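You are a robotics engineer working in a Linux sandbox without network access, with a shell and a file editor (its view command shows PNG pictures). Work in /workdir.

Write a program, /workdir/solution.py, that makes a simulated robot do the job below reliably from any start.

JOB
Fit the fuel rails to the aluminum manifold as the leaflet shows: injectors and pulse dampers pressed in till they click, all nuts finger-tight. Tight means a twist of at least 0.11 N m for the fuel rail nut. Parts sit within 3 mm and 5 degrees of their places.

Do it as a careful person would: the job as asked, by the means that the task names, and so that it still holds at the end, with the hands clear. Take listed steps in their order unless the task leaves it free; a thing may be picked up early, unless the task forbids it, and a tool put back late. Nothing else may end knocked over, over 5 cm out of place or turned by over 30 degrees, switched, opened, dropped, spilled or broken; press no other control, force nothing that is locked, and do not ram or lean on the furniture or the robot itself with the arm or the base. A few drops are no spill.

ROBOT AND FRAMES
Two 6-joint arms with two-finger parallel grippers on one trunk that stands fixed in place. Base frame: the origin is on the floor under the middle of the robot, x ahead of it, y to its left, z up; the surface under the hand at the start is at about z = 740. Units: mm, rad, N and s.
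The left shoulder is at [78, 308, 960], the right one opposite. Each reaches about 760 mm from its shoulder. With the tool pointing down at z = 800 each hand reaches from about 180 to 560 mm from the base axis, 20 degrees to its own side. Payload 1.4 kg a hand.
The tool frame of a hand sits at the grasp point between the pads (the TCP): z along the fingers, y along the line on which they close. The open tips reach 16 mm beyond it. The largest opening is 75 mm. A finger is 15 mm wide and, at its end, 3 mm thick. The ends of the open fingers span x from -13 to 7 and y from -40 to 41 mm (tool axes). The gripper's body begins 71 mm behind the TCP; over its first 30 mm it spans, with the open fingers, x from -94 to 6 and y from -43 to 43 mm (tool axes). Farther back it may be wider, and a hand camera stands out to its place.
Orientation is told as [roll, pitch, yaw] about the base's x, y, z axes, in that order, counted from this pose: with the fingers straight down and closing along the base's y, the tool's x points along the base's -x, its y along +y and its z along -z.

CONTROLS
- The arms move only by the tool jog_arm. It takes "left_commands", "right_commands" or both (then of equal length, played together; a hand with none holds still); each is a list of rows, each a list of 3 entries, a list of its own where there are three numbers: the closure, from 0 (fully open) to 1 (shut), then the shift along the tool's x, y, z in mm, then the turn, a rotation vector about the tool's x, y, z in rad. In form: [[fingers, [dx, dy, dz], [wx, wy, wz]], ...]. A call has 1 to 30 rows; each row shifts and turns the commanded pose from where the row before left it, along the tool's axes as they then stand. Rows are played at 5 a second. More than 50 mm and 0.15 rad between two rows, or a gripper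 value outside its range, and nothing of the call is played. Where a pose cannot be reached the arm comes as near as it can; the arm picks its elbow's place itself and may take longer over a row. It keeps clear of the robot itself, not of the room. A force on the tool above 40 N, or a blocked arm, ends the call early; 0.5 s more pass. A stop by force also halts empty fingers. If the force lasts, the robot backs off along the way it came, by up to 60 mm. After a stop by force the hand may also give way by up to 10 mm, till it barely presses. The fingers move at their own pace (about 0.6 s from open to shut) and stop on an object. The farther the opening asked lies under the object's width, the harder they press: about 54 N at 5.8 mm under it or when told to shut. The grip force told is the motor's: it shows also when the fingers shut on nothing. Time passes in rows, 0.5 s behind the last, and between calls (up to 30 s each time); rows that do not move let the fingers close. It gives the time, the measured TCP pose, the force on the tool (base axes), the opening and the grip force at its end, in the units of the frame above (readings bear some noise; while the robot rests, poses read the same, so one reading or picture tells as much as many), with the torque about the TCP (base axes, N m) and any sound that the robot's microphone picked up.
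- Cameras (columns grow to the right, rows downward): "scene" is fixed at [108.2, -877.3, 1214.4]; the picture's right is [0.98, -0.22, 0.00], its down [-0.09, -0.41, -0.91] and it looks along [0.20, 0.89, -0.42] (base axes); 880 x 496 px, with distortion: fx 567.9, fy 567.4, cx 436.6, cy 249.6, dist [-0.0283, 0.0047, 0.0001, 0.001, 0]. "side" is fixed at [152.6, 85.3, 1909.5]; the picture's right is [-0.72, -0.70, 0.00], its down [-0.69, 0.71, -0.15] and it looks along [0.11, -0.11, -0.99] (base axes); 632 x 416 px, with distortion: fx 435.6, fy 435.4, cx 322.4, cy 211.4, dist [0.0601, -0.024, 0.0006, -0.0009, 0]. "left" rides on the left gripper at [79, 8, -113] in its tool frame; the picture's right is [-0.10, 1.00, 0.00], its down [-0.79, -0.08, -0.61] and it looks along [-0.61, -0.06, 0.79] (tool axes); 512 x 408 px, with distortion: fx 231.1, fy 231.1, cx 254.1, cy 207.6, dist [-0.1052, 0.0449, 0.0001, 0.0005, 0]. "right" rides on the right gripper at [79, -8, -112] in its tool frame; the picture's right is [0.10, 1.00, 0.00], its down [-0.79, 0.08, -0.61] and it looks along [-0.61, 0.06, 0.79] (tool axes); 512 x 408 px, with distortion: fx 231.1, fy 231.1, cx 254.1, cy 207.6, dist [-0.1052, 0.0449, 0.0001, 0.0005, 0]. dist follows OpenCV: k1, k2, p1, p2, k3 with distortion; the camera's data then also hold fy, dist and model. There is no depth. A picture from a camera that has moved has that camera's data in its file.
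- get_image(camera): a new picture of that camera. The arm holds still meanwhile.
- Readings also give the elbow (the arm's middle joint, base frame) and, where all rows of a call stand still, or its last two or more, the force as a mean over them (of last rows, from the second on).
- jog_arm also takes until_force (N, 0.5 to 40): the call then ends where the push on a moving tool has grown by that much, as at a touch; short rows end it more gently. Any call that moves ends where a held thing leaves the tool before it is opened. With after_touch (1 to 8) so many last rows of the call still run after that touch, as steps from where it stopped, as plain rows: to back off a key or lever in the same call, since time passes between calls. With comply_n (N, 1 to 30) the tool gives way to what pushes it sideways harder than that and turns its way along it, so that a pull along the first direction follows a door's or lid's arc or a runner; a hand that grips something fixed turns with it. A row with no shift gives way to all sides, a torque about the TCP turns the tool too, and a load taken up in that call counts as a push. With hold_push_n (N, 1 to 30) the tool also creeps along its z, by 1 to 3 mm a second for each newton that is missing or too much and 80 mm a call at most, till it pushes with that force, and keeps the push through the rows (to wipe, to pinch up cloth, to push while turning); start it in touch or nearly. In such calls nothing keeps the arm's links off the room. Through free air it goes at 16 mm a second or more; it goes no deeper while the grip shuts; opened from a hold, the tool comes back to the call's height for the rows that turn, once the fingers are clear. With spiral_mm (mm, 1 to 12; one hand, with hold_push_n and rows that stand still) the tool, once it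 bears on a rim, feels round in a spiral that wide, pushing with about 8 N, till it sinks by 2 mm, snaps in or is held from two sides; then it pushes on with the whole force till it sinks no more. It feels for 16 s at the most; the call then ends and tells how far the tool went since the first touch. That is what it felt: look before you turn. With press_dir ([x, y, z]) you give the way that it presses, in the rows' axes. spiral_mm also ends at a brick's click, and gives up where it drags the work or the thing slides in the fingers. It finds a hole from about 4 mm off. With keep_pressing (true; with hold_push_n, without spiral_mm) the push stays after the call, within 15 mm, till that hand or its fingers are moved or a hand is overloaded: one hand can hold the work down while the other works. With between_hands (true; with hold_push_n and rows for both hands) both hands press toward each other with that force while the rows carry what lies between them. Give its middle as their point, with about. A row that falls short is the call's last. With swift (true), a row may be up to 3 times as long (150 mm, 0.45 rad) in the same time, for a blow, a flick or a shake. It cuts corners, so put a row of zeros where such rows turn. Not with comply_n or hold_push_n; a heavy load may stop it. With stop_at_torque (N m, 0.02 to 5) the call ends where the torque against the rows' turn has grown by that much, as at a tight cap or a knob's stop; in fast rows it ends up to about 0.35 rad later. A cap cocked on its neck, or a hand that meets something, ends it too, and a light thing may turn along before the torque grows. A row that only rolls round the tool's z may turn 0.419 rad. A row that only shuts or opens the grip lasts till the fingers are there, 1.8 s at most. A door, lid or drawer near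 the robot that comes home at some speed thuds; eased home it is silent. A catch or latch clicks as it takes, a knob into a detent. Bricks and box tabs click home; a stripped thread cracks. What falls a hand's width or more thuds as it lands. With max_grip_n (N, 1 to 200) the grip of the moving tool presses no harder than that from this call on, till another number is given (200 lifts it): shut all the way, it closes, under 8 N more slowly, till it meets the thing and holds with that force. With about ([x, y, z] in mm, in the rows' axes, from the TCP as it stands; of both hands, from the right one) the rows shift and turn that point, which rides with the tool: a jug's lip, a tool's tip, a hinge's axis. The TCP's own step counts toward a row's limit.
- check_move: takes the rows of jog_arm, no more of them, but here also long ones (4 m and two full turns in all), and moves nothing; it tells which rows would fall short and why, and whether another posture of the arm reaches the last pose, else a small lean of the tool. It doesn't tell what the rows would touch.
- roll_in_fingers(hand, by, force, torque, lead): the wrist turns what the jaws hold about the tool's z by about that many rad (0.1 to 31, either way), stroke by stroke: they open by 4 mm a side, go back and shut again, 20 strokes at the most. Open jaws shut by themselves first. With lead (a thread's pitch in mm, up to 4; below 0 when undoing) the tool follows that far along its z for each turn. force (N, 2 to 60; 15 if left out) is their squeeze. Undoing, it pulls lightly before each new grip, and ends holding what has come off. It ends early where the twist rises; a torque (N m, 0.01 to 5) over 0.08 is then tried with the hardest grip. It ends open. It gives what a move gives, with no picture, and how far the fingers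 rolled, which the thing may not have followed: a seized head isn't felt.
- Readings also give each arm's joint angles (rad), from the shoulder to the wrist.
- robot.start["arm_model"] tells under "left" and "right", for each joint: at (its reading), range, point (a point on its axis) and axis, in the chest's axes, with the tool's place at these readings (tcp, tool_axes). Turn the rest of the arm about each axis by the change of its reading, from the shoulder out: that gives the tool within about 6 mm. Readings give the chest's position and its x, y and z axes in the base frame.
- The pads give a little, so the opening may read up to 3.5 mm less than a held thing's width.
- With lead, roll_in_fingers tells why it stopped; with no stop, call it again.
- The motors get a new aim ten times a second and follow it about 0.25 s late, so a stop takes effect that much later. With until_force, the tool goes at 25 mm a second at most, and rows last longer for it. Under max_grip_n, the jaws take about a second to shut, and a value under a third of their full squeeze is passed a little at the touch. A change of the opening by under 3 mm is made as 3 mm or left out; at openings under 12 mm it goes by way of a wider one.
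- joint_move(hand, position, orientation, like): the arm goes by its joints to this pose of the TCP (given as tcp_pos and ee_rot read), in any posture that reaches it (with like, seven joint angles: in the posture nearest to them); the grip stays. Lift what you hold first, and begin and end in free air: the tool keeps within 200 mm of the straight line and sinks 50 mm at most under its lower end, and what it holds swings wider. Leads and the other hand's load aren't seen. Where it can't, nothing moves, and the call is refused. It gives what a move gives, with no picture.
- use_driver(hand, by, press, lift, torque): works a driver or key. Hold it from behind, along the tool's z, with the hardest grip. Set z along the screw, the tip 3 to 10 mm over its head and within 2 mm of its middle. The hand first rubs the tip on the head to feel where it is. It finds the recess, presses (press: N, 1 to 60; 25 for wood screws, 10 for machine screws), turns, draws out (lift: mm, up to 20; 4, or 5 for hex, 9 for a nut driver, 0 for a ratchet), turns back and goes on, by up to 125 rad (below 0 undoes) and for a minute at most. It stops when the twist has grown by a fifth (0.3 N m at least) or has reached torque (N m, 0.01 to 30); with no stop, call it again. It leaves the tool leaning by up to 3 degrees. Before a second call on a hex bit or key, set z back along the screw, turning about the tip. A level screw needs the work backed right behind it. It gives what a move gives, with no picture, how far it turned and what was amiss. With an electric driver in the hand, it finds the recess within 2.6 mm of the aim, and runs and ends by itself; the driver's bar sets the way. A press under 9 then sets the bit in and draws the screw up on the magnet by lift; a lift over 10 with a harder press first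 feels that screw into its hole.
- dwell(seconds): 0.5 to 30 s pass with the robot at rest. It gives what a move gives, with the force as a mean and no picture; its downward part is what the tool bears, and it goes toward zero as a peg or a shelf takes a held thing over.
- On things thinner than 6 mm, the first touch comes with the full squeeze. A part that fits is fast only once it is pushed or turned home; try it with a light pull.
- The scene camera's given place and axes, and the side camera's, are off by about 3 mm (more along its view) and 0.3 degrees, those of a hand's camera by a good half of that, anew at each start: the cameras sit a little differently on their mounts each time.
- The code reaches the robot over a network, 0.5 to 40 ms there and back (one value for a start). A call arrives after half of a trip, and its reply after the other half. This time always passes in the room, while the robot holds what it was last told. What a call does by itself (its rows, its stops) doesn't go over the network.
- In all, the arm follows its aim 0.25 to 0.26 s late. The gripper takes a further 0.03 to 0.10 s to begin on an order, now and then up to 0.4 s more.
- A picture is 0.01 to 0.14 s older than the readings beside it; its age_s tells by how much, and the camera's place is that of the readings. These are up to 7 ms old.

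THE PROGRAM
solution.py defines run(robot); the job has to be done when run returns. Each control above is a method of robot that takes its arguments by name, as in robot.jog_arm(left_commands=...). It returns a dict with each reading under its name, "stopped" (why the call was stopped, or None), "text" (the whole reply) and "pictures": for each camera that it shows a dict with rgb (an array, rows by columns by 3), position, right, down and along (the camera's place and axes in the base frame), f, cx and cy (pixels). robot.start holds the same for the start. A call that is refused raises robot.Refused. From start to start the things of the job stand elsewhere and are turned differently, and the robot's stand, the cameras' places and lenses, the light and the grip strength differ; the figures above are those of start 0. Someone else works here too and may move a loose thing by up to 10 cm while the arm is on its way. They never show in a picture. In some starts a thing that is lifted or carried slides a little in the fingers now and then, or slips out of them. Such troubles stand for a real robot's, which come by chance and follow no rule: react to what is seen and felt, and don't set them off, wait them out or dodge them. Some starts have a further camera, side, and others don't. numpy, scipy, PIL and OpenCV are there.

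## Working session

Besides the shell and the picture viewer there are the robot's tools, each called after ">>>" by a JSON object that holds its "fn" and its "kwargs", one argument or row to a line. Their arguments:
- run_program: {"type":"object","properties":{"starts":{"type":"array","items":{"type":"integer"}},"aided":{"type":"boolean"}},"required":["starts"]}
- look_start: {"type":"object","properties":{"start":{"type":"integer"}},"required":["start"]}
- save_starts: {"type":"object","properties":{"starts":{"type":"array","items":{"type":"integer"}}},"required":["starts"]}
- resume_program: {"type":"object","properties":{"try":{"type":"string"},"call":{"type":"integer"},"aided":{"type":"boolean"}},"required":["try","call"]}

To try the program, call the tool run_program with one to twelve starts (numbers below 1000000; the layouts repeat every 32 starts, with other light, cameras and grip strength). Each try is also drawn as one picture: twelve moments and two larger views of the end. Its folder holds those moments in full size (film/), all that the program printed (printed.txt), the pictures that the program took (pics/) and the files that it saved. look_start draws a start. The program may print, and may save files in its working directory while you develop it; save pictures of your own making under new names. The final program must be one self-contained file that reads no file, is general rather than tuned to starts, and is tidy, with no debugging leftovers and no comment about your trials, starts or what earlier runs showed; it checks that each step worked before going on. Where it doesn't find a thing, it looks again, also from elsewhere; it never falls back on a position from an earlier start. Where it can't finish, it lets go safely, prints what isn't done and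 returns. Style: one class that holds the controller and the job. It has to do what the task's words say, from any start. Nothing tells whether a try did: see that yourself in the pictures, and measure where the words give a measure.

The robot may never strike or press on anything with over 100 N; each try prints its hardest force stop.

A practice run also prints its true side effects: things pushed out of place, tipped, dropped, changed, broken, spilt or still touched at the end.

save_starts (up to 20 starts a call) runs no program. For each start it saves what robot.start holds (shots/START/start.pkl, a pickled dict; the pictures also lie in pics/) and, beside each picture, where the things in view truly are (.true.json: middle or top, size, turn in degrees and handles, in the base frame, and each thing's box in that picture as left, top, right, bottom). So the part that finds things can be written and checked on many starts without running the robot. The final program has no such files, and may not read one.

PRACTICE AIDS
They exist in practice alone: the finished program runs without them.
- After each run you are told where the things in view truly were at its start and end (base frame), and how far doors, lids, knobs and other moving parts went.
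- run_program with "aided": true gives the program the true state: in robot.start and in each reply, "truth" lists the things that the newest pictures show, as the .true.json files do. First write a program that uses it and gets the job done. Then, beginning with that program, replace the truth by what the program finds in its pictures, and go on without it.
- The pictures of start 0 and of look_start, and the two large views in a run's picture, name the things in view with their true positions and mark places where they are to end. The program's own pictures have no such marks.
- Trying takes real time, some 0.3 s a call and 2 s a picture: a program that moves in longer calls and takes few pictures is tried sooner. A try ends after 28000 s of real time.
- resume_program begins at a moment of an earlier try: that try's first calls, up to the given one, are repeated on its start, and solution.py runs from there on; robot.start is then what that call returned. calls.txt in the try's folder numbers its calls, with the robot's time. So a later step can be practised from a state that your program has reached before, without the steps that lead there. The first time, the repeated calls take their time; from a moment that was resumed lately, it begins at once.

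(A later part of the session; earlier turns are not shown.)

```bash
cd /workdir; sed -n 300,600p src/g_job.py
```

```text
        """A picture from the hand, placed by what is known of the arm's errors."""
        for _ in range(4):
            view = view_of(self.robot.get_image(camera=arm.name)["pictures"][arm.name])
            drift = view.pose[:3, 3] - (arm.tool @ usual_mount(arm.side))[:3, 3] - arm.bias
            if np.linalg.norm(drift) < 0.7:
                arm.bias += 0.3 * drift
                break
            log("   drift", drift)
            self.play(arm, [arm.command])
        view.arm, view.angles, view.pull = arm, arm.angles, self.pull(arm)
        view.wood = wood_tint(view)
        view.opening = arm.opening
        self.placed(view)
        view.own = [(shape, inverse(view.pose) @ T) for shape, T in
                    hand_scene(self.tool(arm), arm.opening) + self.shapes_of(self.other(arm))]
        keep(view)
        return view

    def placed(self, view):
        view.pose = true_frames(view.arm, view.angles, view.pull)[6] @ true_mount(view.arm)
        return view

    def viewpoints(self, arm, point, distances, count=400, without=(), lowest=SAFE_HEIGHT):
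        """Random clear postures in which the hand's camera has the point in plain sight."""
        draw = self.random.uniform
        T = tool_at((0, 0, 0), heading(point - shoulder(arm.side)) + draw(-1, 1, count), draw(-0.4, 0.9, count),
                    draw(-1.8, 1.8, count))
        T[:, :3, 3] = point - (T[:, :3, :3] @ (arm.mount[:3, 3] + GAZE * draw(*distances, (count, 1)))[..., None])[..., 0]
        angles = readings_for(arm, T)
        able = (slack(arm, angles) > 0.08) & (angles[:, 2] > -0.85) & (T[:, 2, 3] > BENCH + lowest)
        rays = (T[able] @ arm.mount)[:, :3, 3] - point
        angles = angles[able][cast(point, unit(rays), self.scene(without=without))[0] > np.linalg.norm(rays, axis=1)]
        return angles[self.room(arm, angles, self.scene()) > min(arm.doubt + 10, 29)] if len(angles) else angles

    def fixed_views(self, fresh=True):
        """Pictures from the cameras that stand in the room."""
        pictures = {name: picture for name, picture in self.robot.start["pictures"].items() if name not in SIDES}
        if fresh:
            pictures = {name: self.robot.get_image(camera=name)["pictures"][name] for name in pictures}
        views = [view_of(picture) for picture in pictures.values()]
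        for view in views:
            view.wood = wood_tint(view)
        return views

    def find_manifold(self, views):
        """Seeks the manifold all over these pictures; gives whether it was found."""
        prior = stiffness([20, 20, 0.1], [1e-3, 1e-3, 0.1])
        scene = [thing for arm in self.arms for thing in self.shapes_of(arm)] * (self.manifold is not None)
        best = max((fit([view], MANIFOLD, spot_manifold(view), prior, scene, (4, 3, 2, 2)) for view in views),
                   key=lambda found: found.score)
        log("manifold", best.scores, best.pose[:3, 3], heading(best.pose[:3, 0]))
        if best.score > 0.3:
            self.move_manifold(best.pose)
        return best.score > 0.3

    def move_manifold(self, T):
        """Lists the manifold, with all that is fitted to it, at a new pose."""
        for part in self.parts:
            if part.seat:
                part.pose = levelled(T) @ inverse(self.manifold) @ part.pose
        self.manifold = levelled(T)

    def seek_manifold(self):
        """Looks for the manifold with the arms out of the way, then from the hands."""
        for arm in self.arms:
            self.attempt(self.park, arm)
        if self.find_manifold(self.fixed_views()):
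            return
        for arm in self.arms:
            self.go(arm, backward(arm.side, tool_at((380, 80 * arm.side, BENCH + 230), -0.3 * arm.side, 0.1)))
            if self.find_manifold([self.look(arm)]):
                return
            self.park(arm)
        raise Mishap("the manifold isn't seen")

    def fit_mount(self, arm):
        """Finds how the camera sits on its mount from the open fingertips in its picture."""
        view = view_of(self.robot.start["pictures"][arm.name])
        view.pose, view.size = arm.mount, np.array([view.size[0], 262])
        tips = body([solid("robot", apply(T, s.corners)) for shape, T in hand_scene(np.eye(4), arm.opening)[1:]
                     for s in shape.solids])
        prior = pivoted(np.diag(ARM_SPREAD[24:] ** -2.0), arm.mount[:3, 3])
        found = fit([view], tips, np.eye(4), prior, [(PALM, np.eye(4))], reaches=(5, 4, 3, 2, 2))
        log("mount", found.score, difference(inverse(found.pose) @ arm.mount, arm.mount))
        if found.score > 0.4:
            arm.mount = inverse(found.pose) @ arm.mount
            arm.mount_spread = np.r_[0.3, 0.2, 0.3, 0.002, 0.002, 0.002]

    def sight_manifold(self, view):
        """Fits the manifold in a hand's picture and adds that to the arm's sightings."""
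        arm, best = view.arm, None
        for attempt in range(12 if arm.doubt > 10 else 2):
            guess = nudged(self.manifold, np.r_[self.random.normal(0, arm.doubt / 3 * (attempt > 0), 3), 0, 0, 0])
            found = fit([view], MANIFOLD, guess, stiffness(arm.doubt, arm.doubt / 500), most=400,
                        reaches=(20, 14, 10, 8, 5, 3) if arm.doubt > 10 or attempt else (6, 4))
            found = fit([view], MANIFOLD, found.pose, stiffness(20, 0.1), reaches=(3, 2, 2), most=1000)
            best = found if best is None or found.score > best.score else best
            if best.score > 0.55:
                break
        log("sight", arm.name, attempt, round(best.score, 2), round(best.count), difference(best.pose, self.manifold) * [1, 1, 1, 57, 57, 57])
        if best.score < 0.45 or best.count < 80:
            return False
        spread = np.linalg.inv(best.seen + stiffness(20, 0.1)) + np.linalg.inv(stiffness(0.3, 0.001))
        arm.sightings.append(Record(angles=view.angles, pull=view.pull, seen=inverse(view.pose) @ best.pose,
                                    root=np.linalg.cholesky(np.linalg.inv(spread)).T))
        misses = refine_arm(arm, self.manifold, (0.01, 0.01, 1e-4))
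        arm.doubt = max(3.0, 45 / len(arm.sightings) ** 1.3)
        log("   misses", misses)
        return True

    def calibrate(self, arm, count=10):
        """Learns the arm's errors from pictures of the manifold, taken in postures as unlike as can be."""
        taken, views = [], []
        for attempt in range(2 * count):
            if len(arm.sightings) >= count:
                break
            reach = (290, 340) if len(arm.sightings) < 2 else (200, 300)
            options = np.vstack([self.viewpoints(arm, apply(self.manifold, (0, y * arm.side, PORT_TOP + 1)), reach, 150)
                                 for y in (-20, 30, 80)])
            if not len(options):
                continue
            weights = np.array([3, 1.5, 1.5, 1.2, 1.2, 0.5])
            novelty = np.linalg.norm((options[:, None] - np.reshape(taken, (-1, 6))) * weights, axis=2).min(1, initial=9)
            goal = options[np.argmax(novelty - 0.2 * np.abs(options - arm.angles).max(1))]
            taken.append(goal)
            if self.attempt(self.go, arm, goal):
                views.append(self.look(arm))
                self.sight_manifold(views[-1])
        return [self.placed(view) for view in views]

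    def find_leaflet(self, views):
        """Finds the standing leaflet by the foot of its sheet, and keeps the room behind it."""
        ys = np.linspace(-204, 204, 28)
        paper = [(3, y, 14) for y in ys] + [(3 + 0.58 * up, y, 14 + up) for y in (-205, 205) for up in (5, 10, 15, 20)]
        bench = [(-12, y, 0) for y in ys] + [(3 + 0.58 * up, y, 14 + up) for y in (-218, 218) for up in (0, 3, 6, 9)]
        mark, T = climb(contrast(views, "paper", paper, bench), self.manifold[None] @ shift(220, 0, 0), (45, 110, 0.1),
                        2500, (1, 0.15, 0.08, 0.04, 0.02))
        log("leaflet", mark, T[:2, 3], heading(T[:3, 0]))
        if mark > 0.12:
            self.fixtures = [(wedge(218), T)]

    def sweep(self, cells, enough):
        """Yields pictures from the hands till all but enough of these points of the bench have been in plain sight."""
        cells = cells[clearance(cells, self.scene()) > 0]
        for arm in self.arms:
            mine, left = cells[:, 1] * arm.side >= 0, np.ones(len(cells), bool)
            while (mine & left).sum() > enough:
                todo = cells[mine & left]
                aims = todo[self.random.integers(len(todo), size=10)]
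                options = np.vstack([self.viewpoints(arm, aim, (220, 330), 120) for aim in aims])
                if not len(options):
                    break
                gains = well_placed(true_frames(arm, options)[:, 6] @ arm.mount, todo).sum(1)
                gains = gains / (1 + 0.25 * np.abs(options - arm.angles).max(1))
                if gains.max() < 1 or not self.attempt(self.go, arm, options[gains.argmax()]):
                    break
                view = self.look(arm)
                seen = well_placed(view.pose, cells) & shown(view, cells, self.scene())
                log("sweep", arm.name, len(todo), round(gains.max()), (seen & mine & left).sum())
                yield view
                if not (seen & mine & left).any():
                    break
                left &= ~seen
            cells = cells[left]
            self.attempt(self.park, arm)

    def levels_at(self, point, doubt=10.0):
        """The heights of the surfaces on which something may rest near a point."""
        for board, T in self.boards:
            within = (board.half - np.abs(apply(inverse(T), point)[:2])).min()
            if within > -doubt:
                return [BENCH + board.height] + [BENCH] * int(within < doubt)
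        return [BENCH]

    def sockets(self, kind):
        """The poses in which a part of this kind stands in a hole of a board."""
        sunk = {"injector": (RACK, 7.6, COLLAR), "spacer": (TRAY, 8.7, 14.0), "damper": (TRAY, 5.5, 9.9)}
        return [T @ shift(x, y, board.height - sunk[kind.name][2]) for board, T in self.boards for x, y, r in board.holes
                if kind.name in sunk and board is sunk[kind.name][0] and r == sunk[kind.name][1]]

    def identify(self, view, patch, paint, known=()):
        """The fit of a resting part of this paint that best explains a patch, or None."""
        tries = list(known)
        for kind in self.kinds.values():
            if kind.paint == paint and patch.area < 9 * kind.area:
                rests = [resting(kind, rest, level) for rest in kind.rests for level in self.levels_at(patch.spot, 20)]
                if kind.name == "spacer" and BENCH + TRAY.height in self.levels_at(patch.spot, 20):
                    rests += [shift(0, 0, BENCH + TRAY.height - sunk) for sunk in (7, 14)]
                tries += [(kind, T) for T in guesses(view, kind, patch, rests)]
                for socket in self.sockets(kind):
                    if np.linalg.norm(project(view, apply(socket, kind.spots.mean(0))) - patch.middle) < 14 * patch.scale:
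                        tries += [(kind, T) for T in guesses(view, kind, patch, [socket], 2)]
        return best_rest(view, patch, tries, self.scene(without=self.loose()))

    def notice(self, view, reach=380.0):
        """Adds the parts that a picture shows newly or better than before, and forgets those that it shows gone."""
        mask_known(view, self.scene(without=self.loose()) + self.loads())
        near = np.array([shift(x, y, 0) for x in (-5, 0, 5) for y in (-5, 0, 5)])
        for part in self.loose():
            spots = apply(part.pose, part.kind.spots)
            if well_placed(view.pose, spots).all() and shown(view, spots, self.scene(without=[part]) + self.loads()).all():
                if showing(view, part.kind.paint, project(view, apply_all(near, spots))).mean(1).max() < 0.25:
                    log("gone", part.kind.name, part.pose[:3, 3])
                    self.forget(part)
                    self.leads.append(spots.mean(0))
        for kind in (self.kinds[name] for name in ("rail", "injector", "nut", "spacer")):
            for patch in patches(view, kind, reach):
                there = [part for part in self.loose() if kind.paint in ("black", part.kind.paint)
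                         and touches(view, part, patch)]
                if len(there) > 1 or there and (there[0].kind.paint != kind.paint or there[0].worth > 0.6 * patch.scale):
                    continue
                found = self.identify(view, patch, kind.paint, [(part.kind, part.pose) for part in there])
                if found and found.merit > (0.35 if kind.paint == "black" else 0.1) and on_bench(found.pose[:3, 3], 22):
                    self.enter(found, found.merit * found.visible * patch.scale, there)

    def enter(self, found, worth, same):
        """Lists a newly fitted part, unless a better sighting claims its patch or its room."""
        spots = apply(found.pose, found.kind.spots)
        same = same + [part for part in self.loose() if part.kind.paint == found.kind.paint
                       and (clearance(spots, [(part.kind.shape, part.pose)]) < 1).mean() > 0.1]
        if all(worth > part.worth for part in same):
            part = same[0] if same else Record(seat=None, shunned=[], seen_from=0 * Z)
            self.parts = [other for other in self.parts if not any(other is old for old in same)] + [part]
            part.kind, part.pose, part.merit, part.worth = found.kind, found.pose, found.merit * found.visible, worth

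    def loads(self):
        """What the hands hold, as part of a scene."""
        return [(arm.held.kind.shape, self.tool(arm) @ inverse(arm.grasp)) for arm in self.arms if arm.held]

    def look_at(self, part, point, distances, demerit, arms):
        """A near picture of a part by the first of these arms that can take it, from the way with the least demerit."""
        for arm in arms:
            options = self.viewpoints(arm, point, distances, 1200, [part], 45)
            if not arm.held and len(options):
                ways = unit((true_frames(arm, options)[:, 6] @ arm.mount)[:, :3, 3] - point)
                if self.attempt(self.go, arm, options[np.argmin(demerit(ways) + 0.4 * np.abs(options - arm.angles).max(1))]):
                    return self.look(arm)
        return None

    def inspect(self, part):
        """Takes a close look at a loose part from a new side; gives whether it is still listed."""
        middle = apply(part.pose, part.kind.shape.middle)
        view = self.look_at(part, middle, (210, 260) if part.kind.name == "rail" else (150, 200),
                            lambda ways: 6 * np.abs(ways[:, 2] - 0.78) + 2 * np.maximum(ways @ part.seen_from - 0.5, 0),
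                            sorted(self.arms, key=lambda arm: -arm.side * middle[1]))
        if view:
            part.worth, part.seen_from = min(part.worth, 0.15), unit(view.pose[:3, 3] - middle)
            self.notice(view)
        if part.worth <= 0.15:
            self.forget(part)
        return self.listed(part)

    def survey(self):
        """Finds the boards and the loose parts."""
        views = list(self.sweep(bench_cells(), 12))
        boards = [(board, find_board(views, board, self.manifold)) for board in (RACK, TRAY)]
        self.boards = [(board, T) for board, T in boards if T is not None]
        while views:
            self.notice(views.pop())
        for part in sorted(self.loose(), key=lambda part: part.pose[1, 3]):
            if part.merit < 0.45 and self.listed(part):
                self.inspect(part)
        self.leads = []
        log("PARTS", *[f"\n  {p.kind.name} {apply(p.pose, p.kind.shape.middle).round()} up {p.pose[2, 2]:.1f} m {p.merit:.2f} w {p.worth:.2f}" for p in self.parts])

    def search(self, kind):
        """Looks for the missing parts of a kind: round the places where things were lost, else all over the bench."""
        cells, leads, self.leads = bench_cells(), self.leads, []
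        regions = [cells[np.linalg.norm(cells[:, :2] - lead[:2], axis=1) < reach] for lead in leads for reach in (50, 140)]
        wanted = sum(seat.part is None for seat in self.seats[kind.name]) if leads else len(self.loose(kind)) + 1
        for region in regions or [cells]:
            if len(self.loose(kind)) < wanted:
                for view in self.sweep(region, len(region) // 150):
                    self.notice(view)
                    if len(self.loose(kind)) >= wanted:
                        break
        self.leads = []

    def listed(self, part):
        return any(part is other for other in self.parts)

    def forget(self, part):
        self.parts = [other for other in self.parts if other is not part]

    def loose(self, kind=None):
        return [part for part in self.parts if part.seat is None and (kind is None or part.kind is kind)
                and not any(part is arm.held for arm in self.arms)]
```

```bash
cd /workdir; cat src/d_parts.py src/e_finder.py
```

```text
# ---------------------------------------------------------------------------
# The things of the job, each with its z axis up as it is fitted and its origin at its foot
# ---------------------------------------------------------------------------

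PLATE_FOOT, PLATE_TOP, BOSS_TOP, PORT_TOP, POST_TOP, STUD_TOP = 1.8, 9.8, 31.4, 55.7, 62.0, 110.9
BORES = [(x, y) for x in (66, -66) for y in (-90, 0, 90)]
STUDS = [(x, y) for x in (90, -90) for y in (-45, 45)]
ALONG_X = turn(Y * np.pi / 2)


def mark(radius, height, x=0.0, y=0.0):
    """The dark mouth of a round hole."""
    return rod("hole", radius, height - 0.1, height + 0.05, shift(x, y, 0))


def manifold_shape():
    solids = [slab("alloy", 84, 146, PLATE_FOOT, PLATE_TOP, 14), slab("alloy", 42, 128, PORT_TOP - 7, PORT_TOP, 14)]
    for x, y in BORES:
        port = shift(20 * np.sign(x), y, 0)
        solids += [slab("alloy", 18.5, 32, PLATE_TOP, PORT_TOP - 7, 10, port),
                   slab("hole", 14.7, 27.8, PORT_TOP - 0.1, PORT_TOP + 0.05, 9.6, port),
                   rod("alloy", 12.8, PLATE_TOP, BOSS_TOP, shift(x, y, 0)), mark(7.3, BOSS_TOP, x, y)]
    for x, y in STUDS:
        at = shift(x, y, 0)
        solids += [rod("alloy", 15, PLATE_FOOT, PLATE_TOP, at), lathe("alloy", [(PLATE_TOP, 12), (21.8, 8.9)], at),
                   rod("alloy", 8.9, PLATE_TOP, POST_TOP, at), rod("black", 3.4, POST_TOP, STUD_TOP - 13.7, at),
                   lathe("black", [(STUD_TOP - 13.7, 3.72), (STUD_TOP - 1.5, 3.72), (STUD_TOP, 2.2)], at),
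                   mark(4.13, PLATE_TOP, 66 * np.sign(x), 132 * np.sign(y))]
    return body(solids, 3)


MANIFOLD = manifold_shape()
LEAFLET_LEAN = 0.53
LEAFLET = body([slab("paper", 0.5, 210, 0, 297, place=shift(0, 0, 9) @ turn(LEAFLET_LEAN * Y))], 6)


def wedge(half_width):
    """The room that the leaflet and its stand take, from the foot of its face back."""
    return body([solid("paper", [(x, y, z) for y in (-half_width, half_width)
                                 for x, z in ((-6, 0), (148, 268), (170, 268), (170, 0))])], 999)


def injector_shape():
    plug = [(x, y, z) for x in (6, 20.7) for y in (-6.1, 6.1) for z in (37, 48.6)]
    return body([lathe("black", [(0, 3.7), (3.2, 5.8), (14.4, 5.8)]),
                 lathe("seal", [(6.4, 5.8), (7.2, 6.9), (9.1, 6.9), (9.9, 5.8)]),
                 rod("steel", 9.3, 14.4, 17.2), rod("steel", 8.2, 17.2, 25.4),
                 lathe("teal", [(25.4, 8.2), (48.5, 8.2), (49.5, 7.2)]), rod("teal", 5.2, 49.5, 56),
                 lathe("black", [(55.9, 6.0), (56.8, 6.9), (58.8, 6.9), (59.7, 6.0)]),
                 lathe("teal", [(59.7, 6.4), (62, 6.4), (64, 4.5)]), solid("teal", plug)], 1.5)


def spacer_shape():
    return body([lathe("black", [(0, 7.1), (0.6, 7.6), (36.4, 7.6), (37, 7.1)]),
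                 mark(4.2, 37), rod("hole", 4.2, -0.05, 0.1)], 1.5)


def rail_shape():
    axis = shift(0, 0, 22.7) @ ALONG_X
    solids = [rod("red", 8.25, -107.7, 132.2, axis), rod("red", 8.6, 28, 41.8, shift(118, 0, 0)),
              rod("steel", 3.0, -128.5, -107.7, axis, 12)]
    solids += [lathe("red", [(0, 9.2), (1.2, 10.1), (14, 10.1), (17, 7)], shift(x, 0, 0)) for x in (-90, 0, 90)]
    for x in (-45, 45):
        eye, root = rod("red", 10.8, 28.3, 30.9, shift(x, -24, 0)), slab("red", 10.8, 1, 28.3, 30.9, 0, shift(x, -2, 0))
        solids += [solid("red", np.vstack([eye.corners, root.corners])), mark(4.4, 30.9, x, -24)]
    return body(solids, 2.5)


def nut_shape(sides=6, radius=7.55):
    return body([lathe("brass", [(0, 8.1), (1.3, 8.1), (3.2, 6.5)]),
                 lathe("brass", [(1, radius), (10, radius), (10.8, radius - 0.8)], sides=sides),
                 mark(3.3, 10.8), rod("hole", 3.3, -0.05, 0.1)], 1.0)


ROUND_NUT = nut_shape(24, 7.1)


def damper_shape():
    return body([lathe("brass", [(0, 3), (1.3, 4.1), (9.9, 4.1)]),
                 lathe("brass", [(9.9, 12.7), (11.2, 15), (17.5, 15.2), (23.9, 14.8), (27, 12.2)])], 1.5)


PLAY = 9.0  # how much wider than the part the fingers usually stand as they come and go


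def inside_pad(points):
    """How far inside the outline of a finger's face these points lie, in the tool's axes."""
    x, z = points[..., 0], points[..., 2]
    return np.minimum.reduce([FINGER[0, 0] - z, FINGER[0, 1] - x, z + 60,
                              0.8 * (x - np.interp(-z, -FINGER[:, 0], FINGER[:, 2]))])


def pinches(shape, tools, give=0.45):
    """Of these tool poses in a part's axes, those that pinch it well: centred on it, with their widths and demerits."""
    found, surface = [], shape.points[shape.paints != PAINT["hole"]]
    for T in tools:
        points = apply(inverse(T), surface)
        depth = inside_pad(points)
        if depth.max() < 2.4 or points[np.abs(points[:, 1]) < 45, 2].min() < -55:
            continue
        faces, contacts = [], []
        for way in (-1, 1):
            out = way * points[:, 1]
            faces.append(out[depth > -1.2].max())
            contacts.append(np.flatnonzero((depth > 0) & (out > faces[-1] - give)))
        if min(map(len, contacts)) < 1:
            continue
        spots = [points[rows][:, ::2] for rows in contacts]
        lengths = [np.hypot(*np.ptp(s, axis=0)) for s in spots]
        hold = min(depth[rows].max() for rows in contacts)
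        askew = np.maximum(spots[0].min(0), spots[1].min(0)) - np.minimum(spots[0].max(0), spots[1].max(0))
        if hold > 2.4 and askew.max() < 0.3 and sum(faces) < 66:
            found.append((T @ shift(0, (faces[1] - faces[0]) / 2, 0), sum(faces),
                          14 / hold ** 2 + 4 / (min(lengths) + 2) + 0.002 * np.hypot(*spots[0].mean(0) - [0, 6]) ** 2))
    tools, widths, demerits = zip(*found) if found else (np.zeros((0, 4, 4)), (), ())
    return Record(tools=np.array(tools), widths=np.array(widths), demerits=np.array(demerits),
                  plays=np.full(len(widths), PLAY))


def grasps_of(shape, lines, leans, give=0.45):
    """The usual grasps. Each line is a frame whose y is a way to close through its origin; the tool leans about it."""
    bites = (-2, 0, 2), (0, 0, 7), (1, 0, 11)
    return pinches(shape, [line @ spin(1, lean) @ FINGERS_DOWN @ shift(np.negative(bite))
                           for line, lean, bite in itertools.product(lines, np.radians(leans), bites)], give)


def kind_of(name, shape, paint, rests, area, lines, leans, balls, twins=(np.eye(4),), pinched=None, give=0.45):
    """A kind of part. Rests are the ways in its own axes that may point up as it lies; twins leave it alike."""
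    painted, pinched = body([s for s in shape.solids if s.paint == PAINT[paint]], 99), pinched or shape
    points = np.random.default_rng(0).uniform(painted.corners.min(0), painted.corners.max(0), (6000, 3))
    depth = clearance(points, [(painted, np.eye(4))])
    return Record(name=name, shape=shape, paint=paint, area=area, round=len(twins) > 1, twins=np.array(twins),
                  rests=unit(np.array(rests)[:, :3]), tolls=np.array(rests)[:, 3], balls=np.array(balls, float),
                  spots=points[(depth < -0.5) & (depth > -2)][:90], pinched=pinched, give=give,
                  grasps=grasps_of(pinched, lines, leans, give))


SPINS = spin(2, np.radians(np.arange(0, 360, 15)))
LEANS = sorted({way * lean for lean in (0, 12, 24, 33, 40, 45, 50, 57, 66, 78, 90) for way in (-1, 1)})
ALL_ROUND = sorted({half + lean for lean in LEANS for half in (0, 180)} - {270})


def part_kinds():
    tube = [shift(x, 0, 22.7) @ spin(0, np.radians(tilt)) @ half for x in (-68, -20, 0, 20, 68)
            for tilt in range(-48, 49, 8) for half in SPINS[::12]]
    return {kind.name: kind for kind in [
        kind_of("injector", injector_shape(), "teal", [(-0.16, 1, -0.02, 0), (-0.16, -1, -0.02, 0)], 550,
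                [shift(0, 0, z) @ T for z in (30, 42.8) for T in SPINS], LEANS,
                [(0, 0, z, 8) for z in range(8, 60, 8)] + [(14, 0, 43, 8)]),
        kind_of("spacer", spacer_shape(), "black", [(0, 0, 1, 0), (1, 0, 0, 5)], 300,
                [shift(0, 0, z) for z in (18.5, 28)], LEANS, [(0, 0, z, 7.6) for z in (7.6, 15, 22, 29.4)],
                [*SPINS, *(turn(np.pi * X, 18.5 * Z) @ SPINS)]),
        kind_of("rail", rail_shape(), "red", [(0, 0, 1, 0)], 3000, tube, (-40, -28, -14, 0, 14, 28, 40),
                [(x, 0, 22.7, 9) for x in range(-122, 130, 13)] + [(x, 0, 10, 10) for x in (-90, 0, 90)]
                + [(x, -26, 29.6, 9) for x in (-45, 45)] + [(118, 0, 34, 9)]),
        kind_of("nut", nut_shape(), "brass", [(0, 0, 1, 0), (0, 0, -1, 0), (1, 0, 0.14, 2)], 150,
                [shift(0, 0, z) for z in (3.5, 7.3, 9.5)], ALL_ROUND, [(0, 0, 5.4, 8)], SPINS, ROUND_NUT, 1.1),
        kind_of("damper", damper_shape(), "brass", [(0, 0, 1, 2), (0, 0, -1, 0), (1, 0, 0, 3)], 600,
                [shift(0, 0, 17.5)], ALL_ROUND, [(0, 0, 17, 15), (0, 0, 4, 4)], SPINS)]}


def turning_grasp(lean):
    """A grasp on a nut's flats from above, with the fingertips just over its flange."""
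    T = spin(1, lean) @ FINGERS_DOWN
    rim = apply(T, [(x, 0, z) for z, x in (*FINGER[2::-1, :2], *FINGER[:3, ::2])])
    low = rim[:, 2].argmin()
    level = rim[low, 2] + 5
    sides = [np.interp(level, edge[:, 2], edge[:, 0]) for edge in (rim[low::-1], rim[low:])]
    return shift(-np.clip(np.mean(sides), rim[low, 0] - 5, rim[low, 0] + 5), 0, 2.4 - rim[low, 2]) @ T


TURNING_GRASPS = [turning_grasp(lean) for lean in np.radians(np.arange(-54, 55, 6))]


def board(half_x, half_y, height, usual, holes):
    """A wooden tray with its holes (x, y, radius), and its usual place beside the manifold."""
    shape = body([slab("wood", half_x, half_y, 0, height, 4), *[mark(r, height, x, y) for x, y, r in holes]], 3)
    return Record(shape=shape, half=np.array([half_x, half_y]), height=height, usual=usual, holes=np.array(holes))


RACK = board(89, 70, 22.4, (-16, 292), [(x, y, 7.6) for x in (-58, 0, 58) for y in (-31, 31)])
TRAY = board(95, 97.5, 16, (-16, -300), [(x, y, 8.7) for x in (62, 7.5) for y in (60.5, 8)]
             + [(x, -54, 5.5) for x in (65.5, 1.5)])
COLLAR = 14.4
ACROSS_PLUG = 28.9
RAIL_FOOT = POST_TOP + 37 - 28.3
TAB_TOP = RAIL_FOOT + 30.9
PITCH = 1.25


def seats():
    """Where each part belongs, in the manifold's axes, and how far it has to be lowered into its place."""
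    rails = [shift(66, 0, RAIL_FOOT) @ spin(2, np.pi / 2), shift(-66, 0, RAIL_FOOT) @ spin(2, -np.pi / 2)]
    places = {"injector": ([shift(x, y, BOSS_TOP - COLLAR) @ spin(2, -np.pi / 2) for x, y in BORES], COLLAR),
              "spacer": ([shift(x, y, POST_TOP) for x, y in STUDS], STUD_TOP - POST_TOP),
              "rail": (rails, 12.0),
              "nut": ([shift(x, y, STUD_TOP - 1.3) for x, y in STUDS], 1.3),
              "damper": ([T @ shift(118, 0, 41.8 - 9.9) for T in rails], 9.9)}
    return {name: [Record(place=T, depth=depth, part=None, done=False, shunned=[]) for T in poses]
            for name, (poses, depth) in places.items()}

# ---------------------------------------------------------------------------
# Finding: patches of a part's colour give guesses, which the outline then tests
# ---------------------------------------------------------------------------

def wood_tint(view):
    """The log colour of the bench, the measure for all other colours of that camera."""
    tint = np.log(view.image[::3, ::3] + 10)
    red, yellow = tint[..., 0] - tint[..., 1], tint[..., 1] - tint[..., 2]
    wooden = (red > 0.05) & (red < 0.5) & (yellow > 0.2) & (yellow < 0.7) & (tint[..., 0] > 4.4)
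    return np.median(tint[wooden], axis=0) if wooden.sum() > 50 else TINTS[PAINT["wood"]]


def likeness(view, paint):
    """For each pixel, from 0 to 1, how well it matches a paint."""
    if paint not in view.likeness:
        tint = np.log(view.image + 10) - view.wood.astype(np.float32)
        red, yellow, light = tint[..., 0] - tint[..., 1], tint[..., 1] - tint[..., 2], tint.mean(2)
        if paint in ("black", "hole"):
            around = cv2.morphologyEx(light, cv2.MORPH_CLOSE, np.ones((55, 55), np.uint8))
            margin = np.minimum((-0.3 - light) / 0.3, (around - light - 0.3) / 0.3)
            if paint == "black":
                warmth = (view.image[..., 0] + 3) / (view.image[..., 2] + 3) / np.exp(view.wood[0] - view.wood[2])
                margin = np.minimum.reduce([margin - 0.7 * np.clip((warmth - 0.6) / 0.25, 0, 1), (1.12 - warmth) / 0.2,
                                            (red + 0.45) / 0.1])
        else:
            margin = {"teal": (-0.45 - red) / 0.3, "red": (red - 0.42) / 0.25,
                      "brass": np.minimum((yellow - 0.24 + 0.1 * np.minimum(light + 0.5, 0)) / 0.2, (0.45 - red) / 0.1),
                      "paper": np.minimum((-0.25 - red - yellow) / 0.15, (light + 0.05) / 0.2)}[paint]
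        view.likeness[paint] = np.clip(0.5 + margin, 0, 1).astype(np.float32)
    return view.likeness[paint]


def mask_known(view, scene):
    """Marks the pixels that show known things other than wood, or what lies off the bench."""
    columns, rows = np.meshgrid(np.arange(0, view.size[0] + 3, 4.0), np.arange(0, view.size[1] + 3, 4.0))
    eye, spots = view.pose[:3, 3], on_level(view, np.c_[columns.ravel(), rows.ravel()] + 1.5, BENCH + 12)
    known = ~on_bench(spots)
    known[~known] = cast(eye, unit(spots[~known] - eye), [*scene, *in_sight(view)])[1] != PAINT["wood"]
    known = np.kron(known.reshape(rows.shape), np.ones((4, 4))).astype(np.uint8)
    view.known = cv2.dilate(known, np.ones((5, 5), np.uint8))[:view.size[1], :view.size[0]] > 0


def patches(view, kind, reach):
    """The patches that have a kind's colour and size and show nothing known, with their middles and some pixels."""
    mask = ((likeness(view, kind.paint) > 0.5) & ~view.known).astype(np.uint8)
    count, labels, stats, middles = cv2.connectedComponentsWithStats(cv2.morphologyEx(mask, cv2.MORPH_OPEN, np.ones((3, 3))))
    found = []
    for k in range(1, count):
        spot = on_level(view, middles[k], BENCH + 18)[0]
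        distance = np.linalg.norm(spot - view.pose[:3, 3])
        area = stats[k, cv2.CC_STAT_AREA] * (distance / view.focal[0]) ** 2
        if distance < reach and 0.35 * kind.area < area < 9 * kind.area:
            pixels = np.argwhere(labels == k)[:, ::-1]
            found.append(Record(middle=middles[k], spot=spot, area=area, scale=view.focal[0] / distance, box=stats[k, :4],
                                pixels=pixels[np.random.default_rng(0).permutation(len(pixels))[:50]]))
    return found


def touches(view, part, patch):
    """Whether a known part accounts for a good share of a patch."""
    pixels = project(view, apply(part.pose, part.kind.shape.points[::7]))
    return (np.linalg.norm(pixels[:, None] - patch.pixels, axis=2).min(0) < 5 * patch.scale).mean() > 0.3


def bench_cells():
    return np.array([(x, y, BENCH + 24.0) for x in range(175, 770, 25) for y in range(-600, 601, 25)])


def on_bench(points, margin=0.0):
    return (points[..., 0] > 140 + margin) & (points[..., 0] < 860) & (np.abs(points[..., 1]) < 680)


def resting(kind, rest, level):
    """The pose of a part that rests on a level with this way in its own axes pointing up."""
    T = swing(rest, Z)
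    return shift(0, 0, level - apply(T, kind.shape.corners)[:, 2].min()) @ T


def climb(merit, poses, spread, count=80, scales=(1, 0.4, 0.15)):
    """From these poses, random level steps (x, y, heading) towards the highest merit; gives it and its pose."""
    random = np.random.default_rng(0)
    for scale in scales:
        steps = scale * random.normal(0, spread, (count, 3))
        moved = poses[random.integers(len(poses), size=count)]
        moved[:, :3, :3] = spin(2, steps[:, 2])[:, :3, :3] @ moved[:, :3, :3]
        moved[:, :2, 3] += steps[:, :2]
        poses = np.r_[poses, moved]
        marks = merit(poses)
        poses, count = poses[np.argsort(-marks)[:max(5, count // 100)]], min(count, 500)
    return marks.max(), poses[0]


def showing(view, paint, pixels, unknown=0.3):
    return np.where(inside(view, pixels), sample(likeness(view, paint), pixels), unknown)


def paint_shown(view, kind, T, scene):
    """The share of a part that nothing else hides, and how well its paint shows where it should."""
    spots = apply(T, kind.spots)
    spots = spots[shown(view, spots, scene)]
    bare = cast(view.pose[:3, 3], unit(spots - view.pose[:3, 3]), [(kind.shape, T)])[1] == PAINT[kind.paint]
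    bare |= bare.sum() < 6
    return len(spots) / len(kind.spots), showing(view, kind.paint, project(view, spots[None, bare])).mean() if len(spots) else 0.0


def contrast(views, paint, inner, outer):
    """A merit of poses: how much better their inner points show a paint than their outer points."""
    points, weights = np.vstack([inner, outer]), np.r_[np.ones(len(inner)), -np.ones(len(outer))] / len(inner)
    return lambda poses: np.mean([showing(view, paint, project(view, apply_all(poses, points))) @ weights
                                  for view in views], axis=0)


def guesses(view, kind, patch, rests, most=4):
    """These resting poses, turned and shifted so that the part's colour and a patch best cover each other."""
    grain = 1.4 * np.sqrt(kind.area / len(kind.spots)) * patch.scale + 0.5
    evidence = np.where(view.known, np.float32(0.6), likeness(view, kind.paint))
    centre = kind.spots.mean(0)

    def overlap(poses):
        pixels = project(view, apply_all(poses, kind.spots - centre)).astype(np.float32)
        gaps = ((pixels ** 2).sum(2)[..., None] - 2 * pixels @ patch.pixels.T).min(1) + (patch.pixels ** 2).sum(1)
        return np.where(inside(view, pixels), sample(evidence, pixels), 0.6).mean(1) * (1 / (1 + gaps / grain ** 2)).mean(1)

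    found = []
    for T in np.array(rests) @ shift(centre):
        T[:2, 3] = 0
        upright = kind.round and abs(T[2, 2]) > 0.9
        poses = shift(on_level(view, patch.middle, T[2, 3])[0] * [1, 1, 0]) @ SPINS[:1 if upright else None] @ T
        marks = overlap(poses)
        spread = np.sqrt(kind.spots.var(0).sum()) * (0.6 if kind.name == "rail" else 0.2)
        peaks = [k for k in np.argsort(-marks) if marks[k] >= max(marks[k - 1], marks[(k + 1) % len(marks)])]
        found += [climb(overlap, poses[k:k + 1], (spread, spread, 0.15)) for k in peaks[:3]]
    found.sort(key=lambda item: -item[0])
    return [T @ shift(-centre) for mark, T in found[:most] if mark > max(0.3, 0.75 * found[0][0])]


def misfit(view, pixels, scene):
    """How much of the pixels' colours is left over once each paint gets a colour of its own, shaded by its slope."""
    _, paint, _, normal = cast(view.pose[:3, 3], rays_of(view, pixels), [*scene, *in_sight(view)])
    tint = np.log(sample(view.image, pixels[None])[0] + 10) @ np.linalg.cholesky(TINT_METRIC + GREY / 0.2 ** 2)
    left = 0.0
    for index in np.unique(paint):
        rows = paint == index
        usual = (TINTS[index] - TINTS[PAINT["wood"]] + view.wood) @ np.linalg.cholesky(TINT_METRIC + GREY / 0.2 ** 2)
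        A = np.vstack([np.c_[np.ones(rows.sum()), normal[rows] - normal[rows].mean(0)], np.eye(4) * 2])
        b = np.vstack([tint[rows] - usual, np.zeros((4, 3))])
        left += np.log1p(((A @ np.linalg.lstsq(A, b, rcond=None)[0] - b) ** 2).sum(1)).sum()
    return left / len(pixels)


def best_rest(view, patch, tries, scene):
    """Fits each try (a kind and a resting pose) and gives the fit that explains the patch best, or None."""
    fits = []
    for kind, T in tries:
        found = fit([view], kind.shape, T, resting_prior(T), scene, (round(2 + 3 * patch.scale), 4, 3, 2), most=200)
        found.visible, painted = paint_shown(view, kind, found.pose, scene)
        if found.visible > 0.25 and found.count > 8:
            found.kind, found.merit = kind, found.score * painted
            fits.append(found)
    if not fits:
        return None
    corners = np.vstack([patch.pixels, *[project(view, apply(f.pose, f.kind.shape.corners)) for f in fits]])
    low, high = np.maximum(corners.min(0) - 3, 0), np.minimum(corners.max(0) + 3, view.size - 1)
    step = max(1.0, np.sqrt(np.prod(high - low) / 2500))
    window = np.stack(np.meshgrid(*[np.arange(a, b, step) for a, b in zip(low, high)]), -1).reshape(-1, 2)
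    for found in fits:
        found.misfit = misfit(view, window, [(found.kind.shape, found.pose), *scene])
    fits.sort(key=lambda found: found.misfit - 0.6 * found.merit)
    fits[0].rivals = fits[1:]
    return fits[0]


def spot_manifold(view):
    """A rough pose of the manifold: where the picture, seen from above, shows a grey top with six dark ports."""
    xs, ys = np.arange(200, 800, 4.0), np.arange(-400, 400, 4.0)
    grid = np.stack([*np.meshgrid(xs, ys, indexing="ij"), np.full((len(xs), len(ys)), BENCH + PORT_TOP)], -1)
    tint = np.log(sample(view.image, project(view, grid)) + 10)
    light, warmth = tint.mean(2), np.clip(tint[..., 0] - tint[..., 2], 0, 0.4)
    patch, found = np.stack(np.meshgrid(*[np.arange(-34, 35) * 4.0] * 2, indexing="ij"), -1), []
    for yaw in np.radians(np.arange(-48, 49, 6)):
        x, y = np.moveaxis(np.abs(patch @ turn(yaw * Z)[:2, :2]), -1, 0)
        top = (x < 41) & (y < 128)
        ports = (np.abs(x - 20) < 14) & ((y < 27) | (np.abs(y - 90) < 27))

        def mean(image, mask):
            return cv2.filter2D(image, -1, (mask / mask.sum()).astype(np.float32))

        spread = np.sqrt(np.maximum(mean(light ** 2, top) - mean(light, top) ** 2, 0) + 0.01)
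        marks = (mean(light, top & ~ports) - mean(light, ports)) / (2 * spread) - 1.5 * mean(warmth, top)
        i, j = np.unravel_index(marks.argmax(), marks.shape)
        found.append((marks[i, j], shift(xs[i], ys[j], BENCH) @ turn(yaw * Z)))
    return max(found, key=lambda item: item[0])[1]


def find_board(views, board, manifold):
    """The pose of a board, by its dark holes; None where it isn't seen."""
    T = manifold @ shift(*board.usual, 0)
    views = sorted(views, key=lambda view: -well_placed(view.pose, apply(T, board.shape.corners)).sum())[:5]
    ring = SPINS[::6, :3, 0]
    inner, outer = (np.vstack([(x, y, board.height) + share * r * ring for x, y, r in board.holes]) for share in (0.5, 1.6))
    mark, T = climb(contrast(views, "hole", inner, outer), T[None], (35, 35, 0.06), 9000, (1, 0.15, 0.08, 0.04))
    found = fit(views, board.shape, T, stiffness([5, 5, 0.01], [1e-4, 1e-4, 0.05]), reaches=(4, 3, 2))
    log("board", round(mark, 2), round(found.score, 2), (inverse(manifold) @ found.pose)[:3, 3], round(heading(found.pose[:3, 0]), 3))
    return levelled(found.pose) if mark > 0.15 else None


def resting_prior(T, across=6.0):
    """What is known of a part that rests: its height and tilt well, its place and heading roughly."""
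    return stiffness([across, across, 1.2], [0.025, 0.025, 0.3])


def laid(kind, T):
    """The exact resting pose that is nearest to T, with the same middle."""
    up = T[2, :3]
    if kind.round:
        T = T @ spin(2, heading(up) if abs(up[2]) < 0.9 else 0.0)
    rest = kind.rests[np.argmax(kind.rests @ T[2, :3])]
    return swing(T[:3, :3] @ rest, Z, apply(T, kind.shape.middle)) @ T


def levelled(T, height=BENCH):
    return shift(T[0, 3], T[1, 3], height) @ turn(heading(T[:3, 0]) * Z)


def refine_arm(arm, manifold, free=(3.0, 3.0, 0.01)):
    """Estimates an arm's errors from its sightings of the manifold; gives each sighting's miss in mm.

    The manifold's x, y and yaw are estimated along, within the spreads that free gives.
    """
    angles, pulls, seen, roots = (np.array([getattr(s, name) for s in arm.sightings])
                                  for name in ("angles", "pull", "seen", "root"))

    def misses(x):
        cameras = true_frames(arm, angles, pulls, x[:-3])[:, 6] @ true_mount(arm, x[:-3])
        here = cameras @ seen
        there = nudged(manifold, np.r_[x[-3:-1], 0, 0, 0, x[-1]])
        turns = Rotation.from_matrix(here[:, :3, :3] @ there[:3, :3].T).as_rotvec()
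        return np.c_[here[:, :3, 3] - there[:3, 3], turns]

    spread, mean = np.r_[ARM_SPREAD, free], np.r_[arm.expected, 0, 0, 0]
    spread[24:30] = arm.mount_spread
    x = np.r_[arm.errors, 0, 0, 0]
    for tolerance in (100, 10, 4, 4):
        miss = np.einsum("nij,nj->ni", roots, misses(x))
        weight = 1 / np.sqrt(1 + (miss ** 2).sum(1, keepdims=True) / tolerance ** 2)
        J = np.array([((np.einsum("nij,nj->ni", roots, misses(x + 1e-3 * step)) - miss) * weight).ravel() * 1e3
                      for step in np.diag(spread)]).T
        x -= spread * np.linalg.solve(J.T @ J + np.eye(len(x)), J.T @ (miss * weight).ravel() + (x - mean) / spread)
    arm.errors = x[:-3]
    return np.linalg.norm(misses(x) * [1, 1, 1, 150, 150, 150], axis=1)
```

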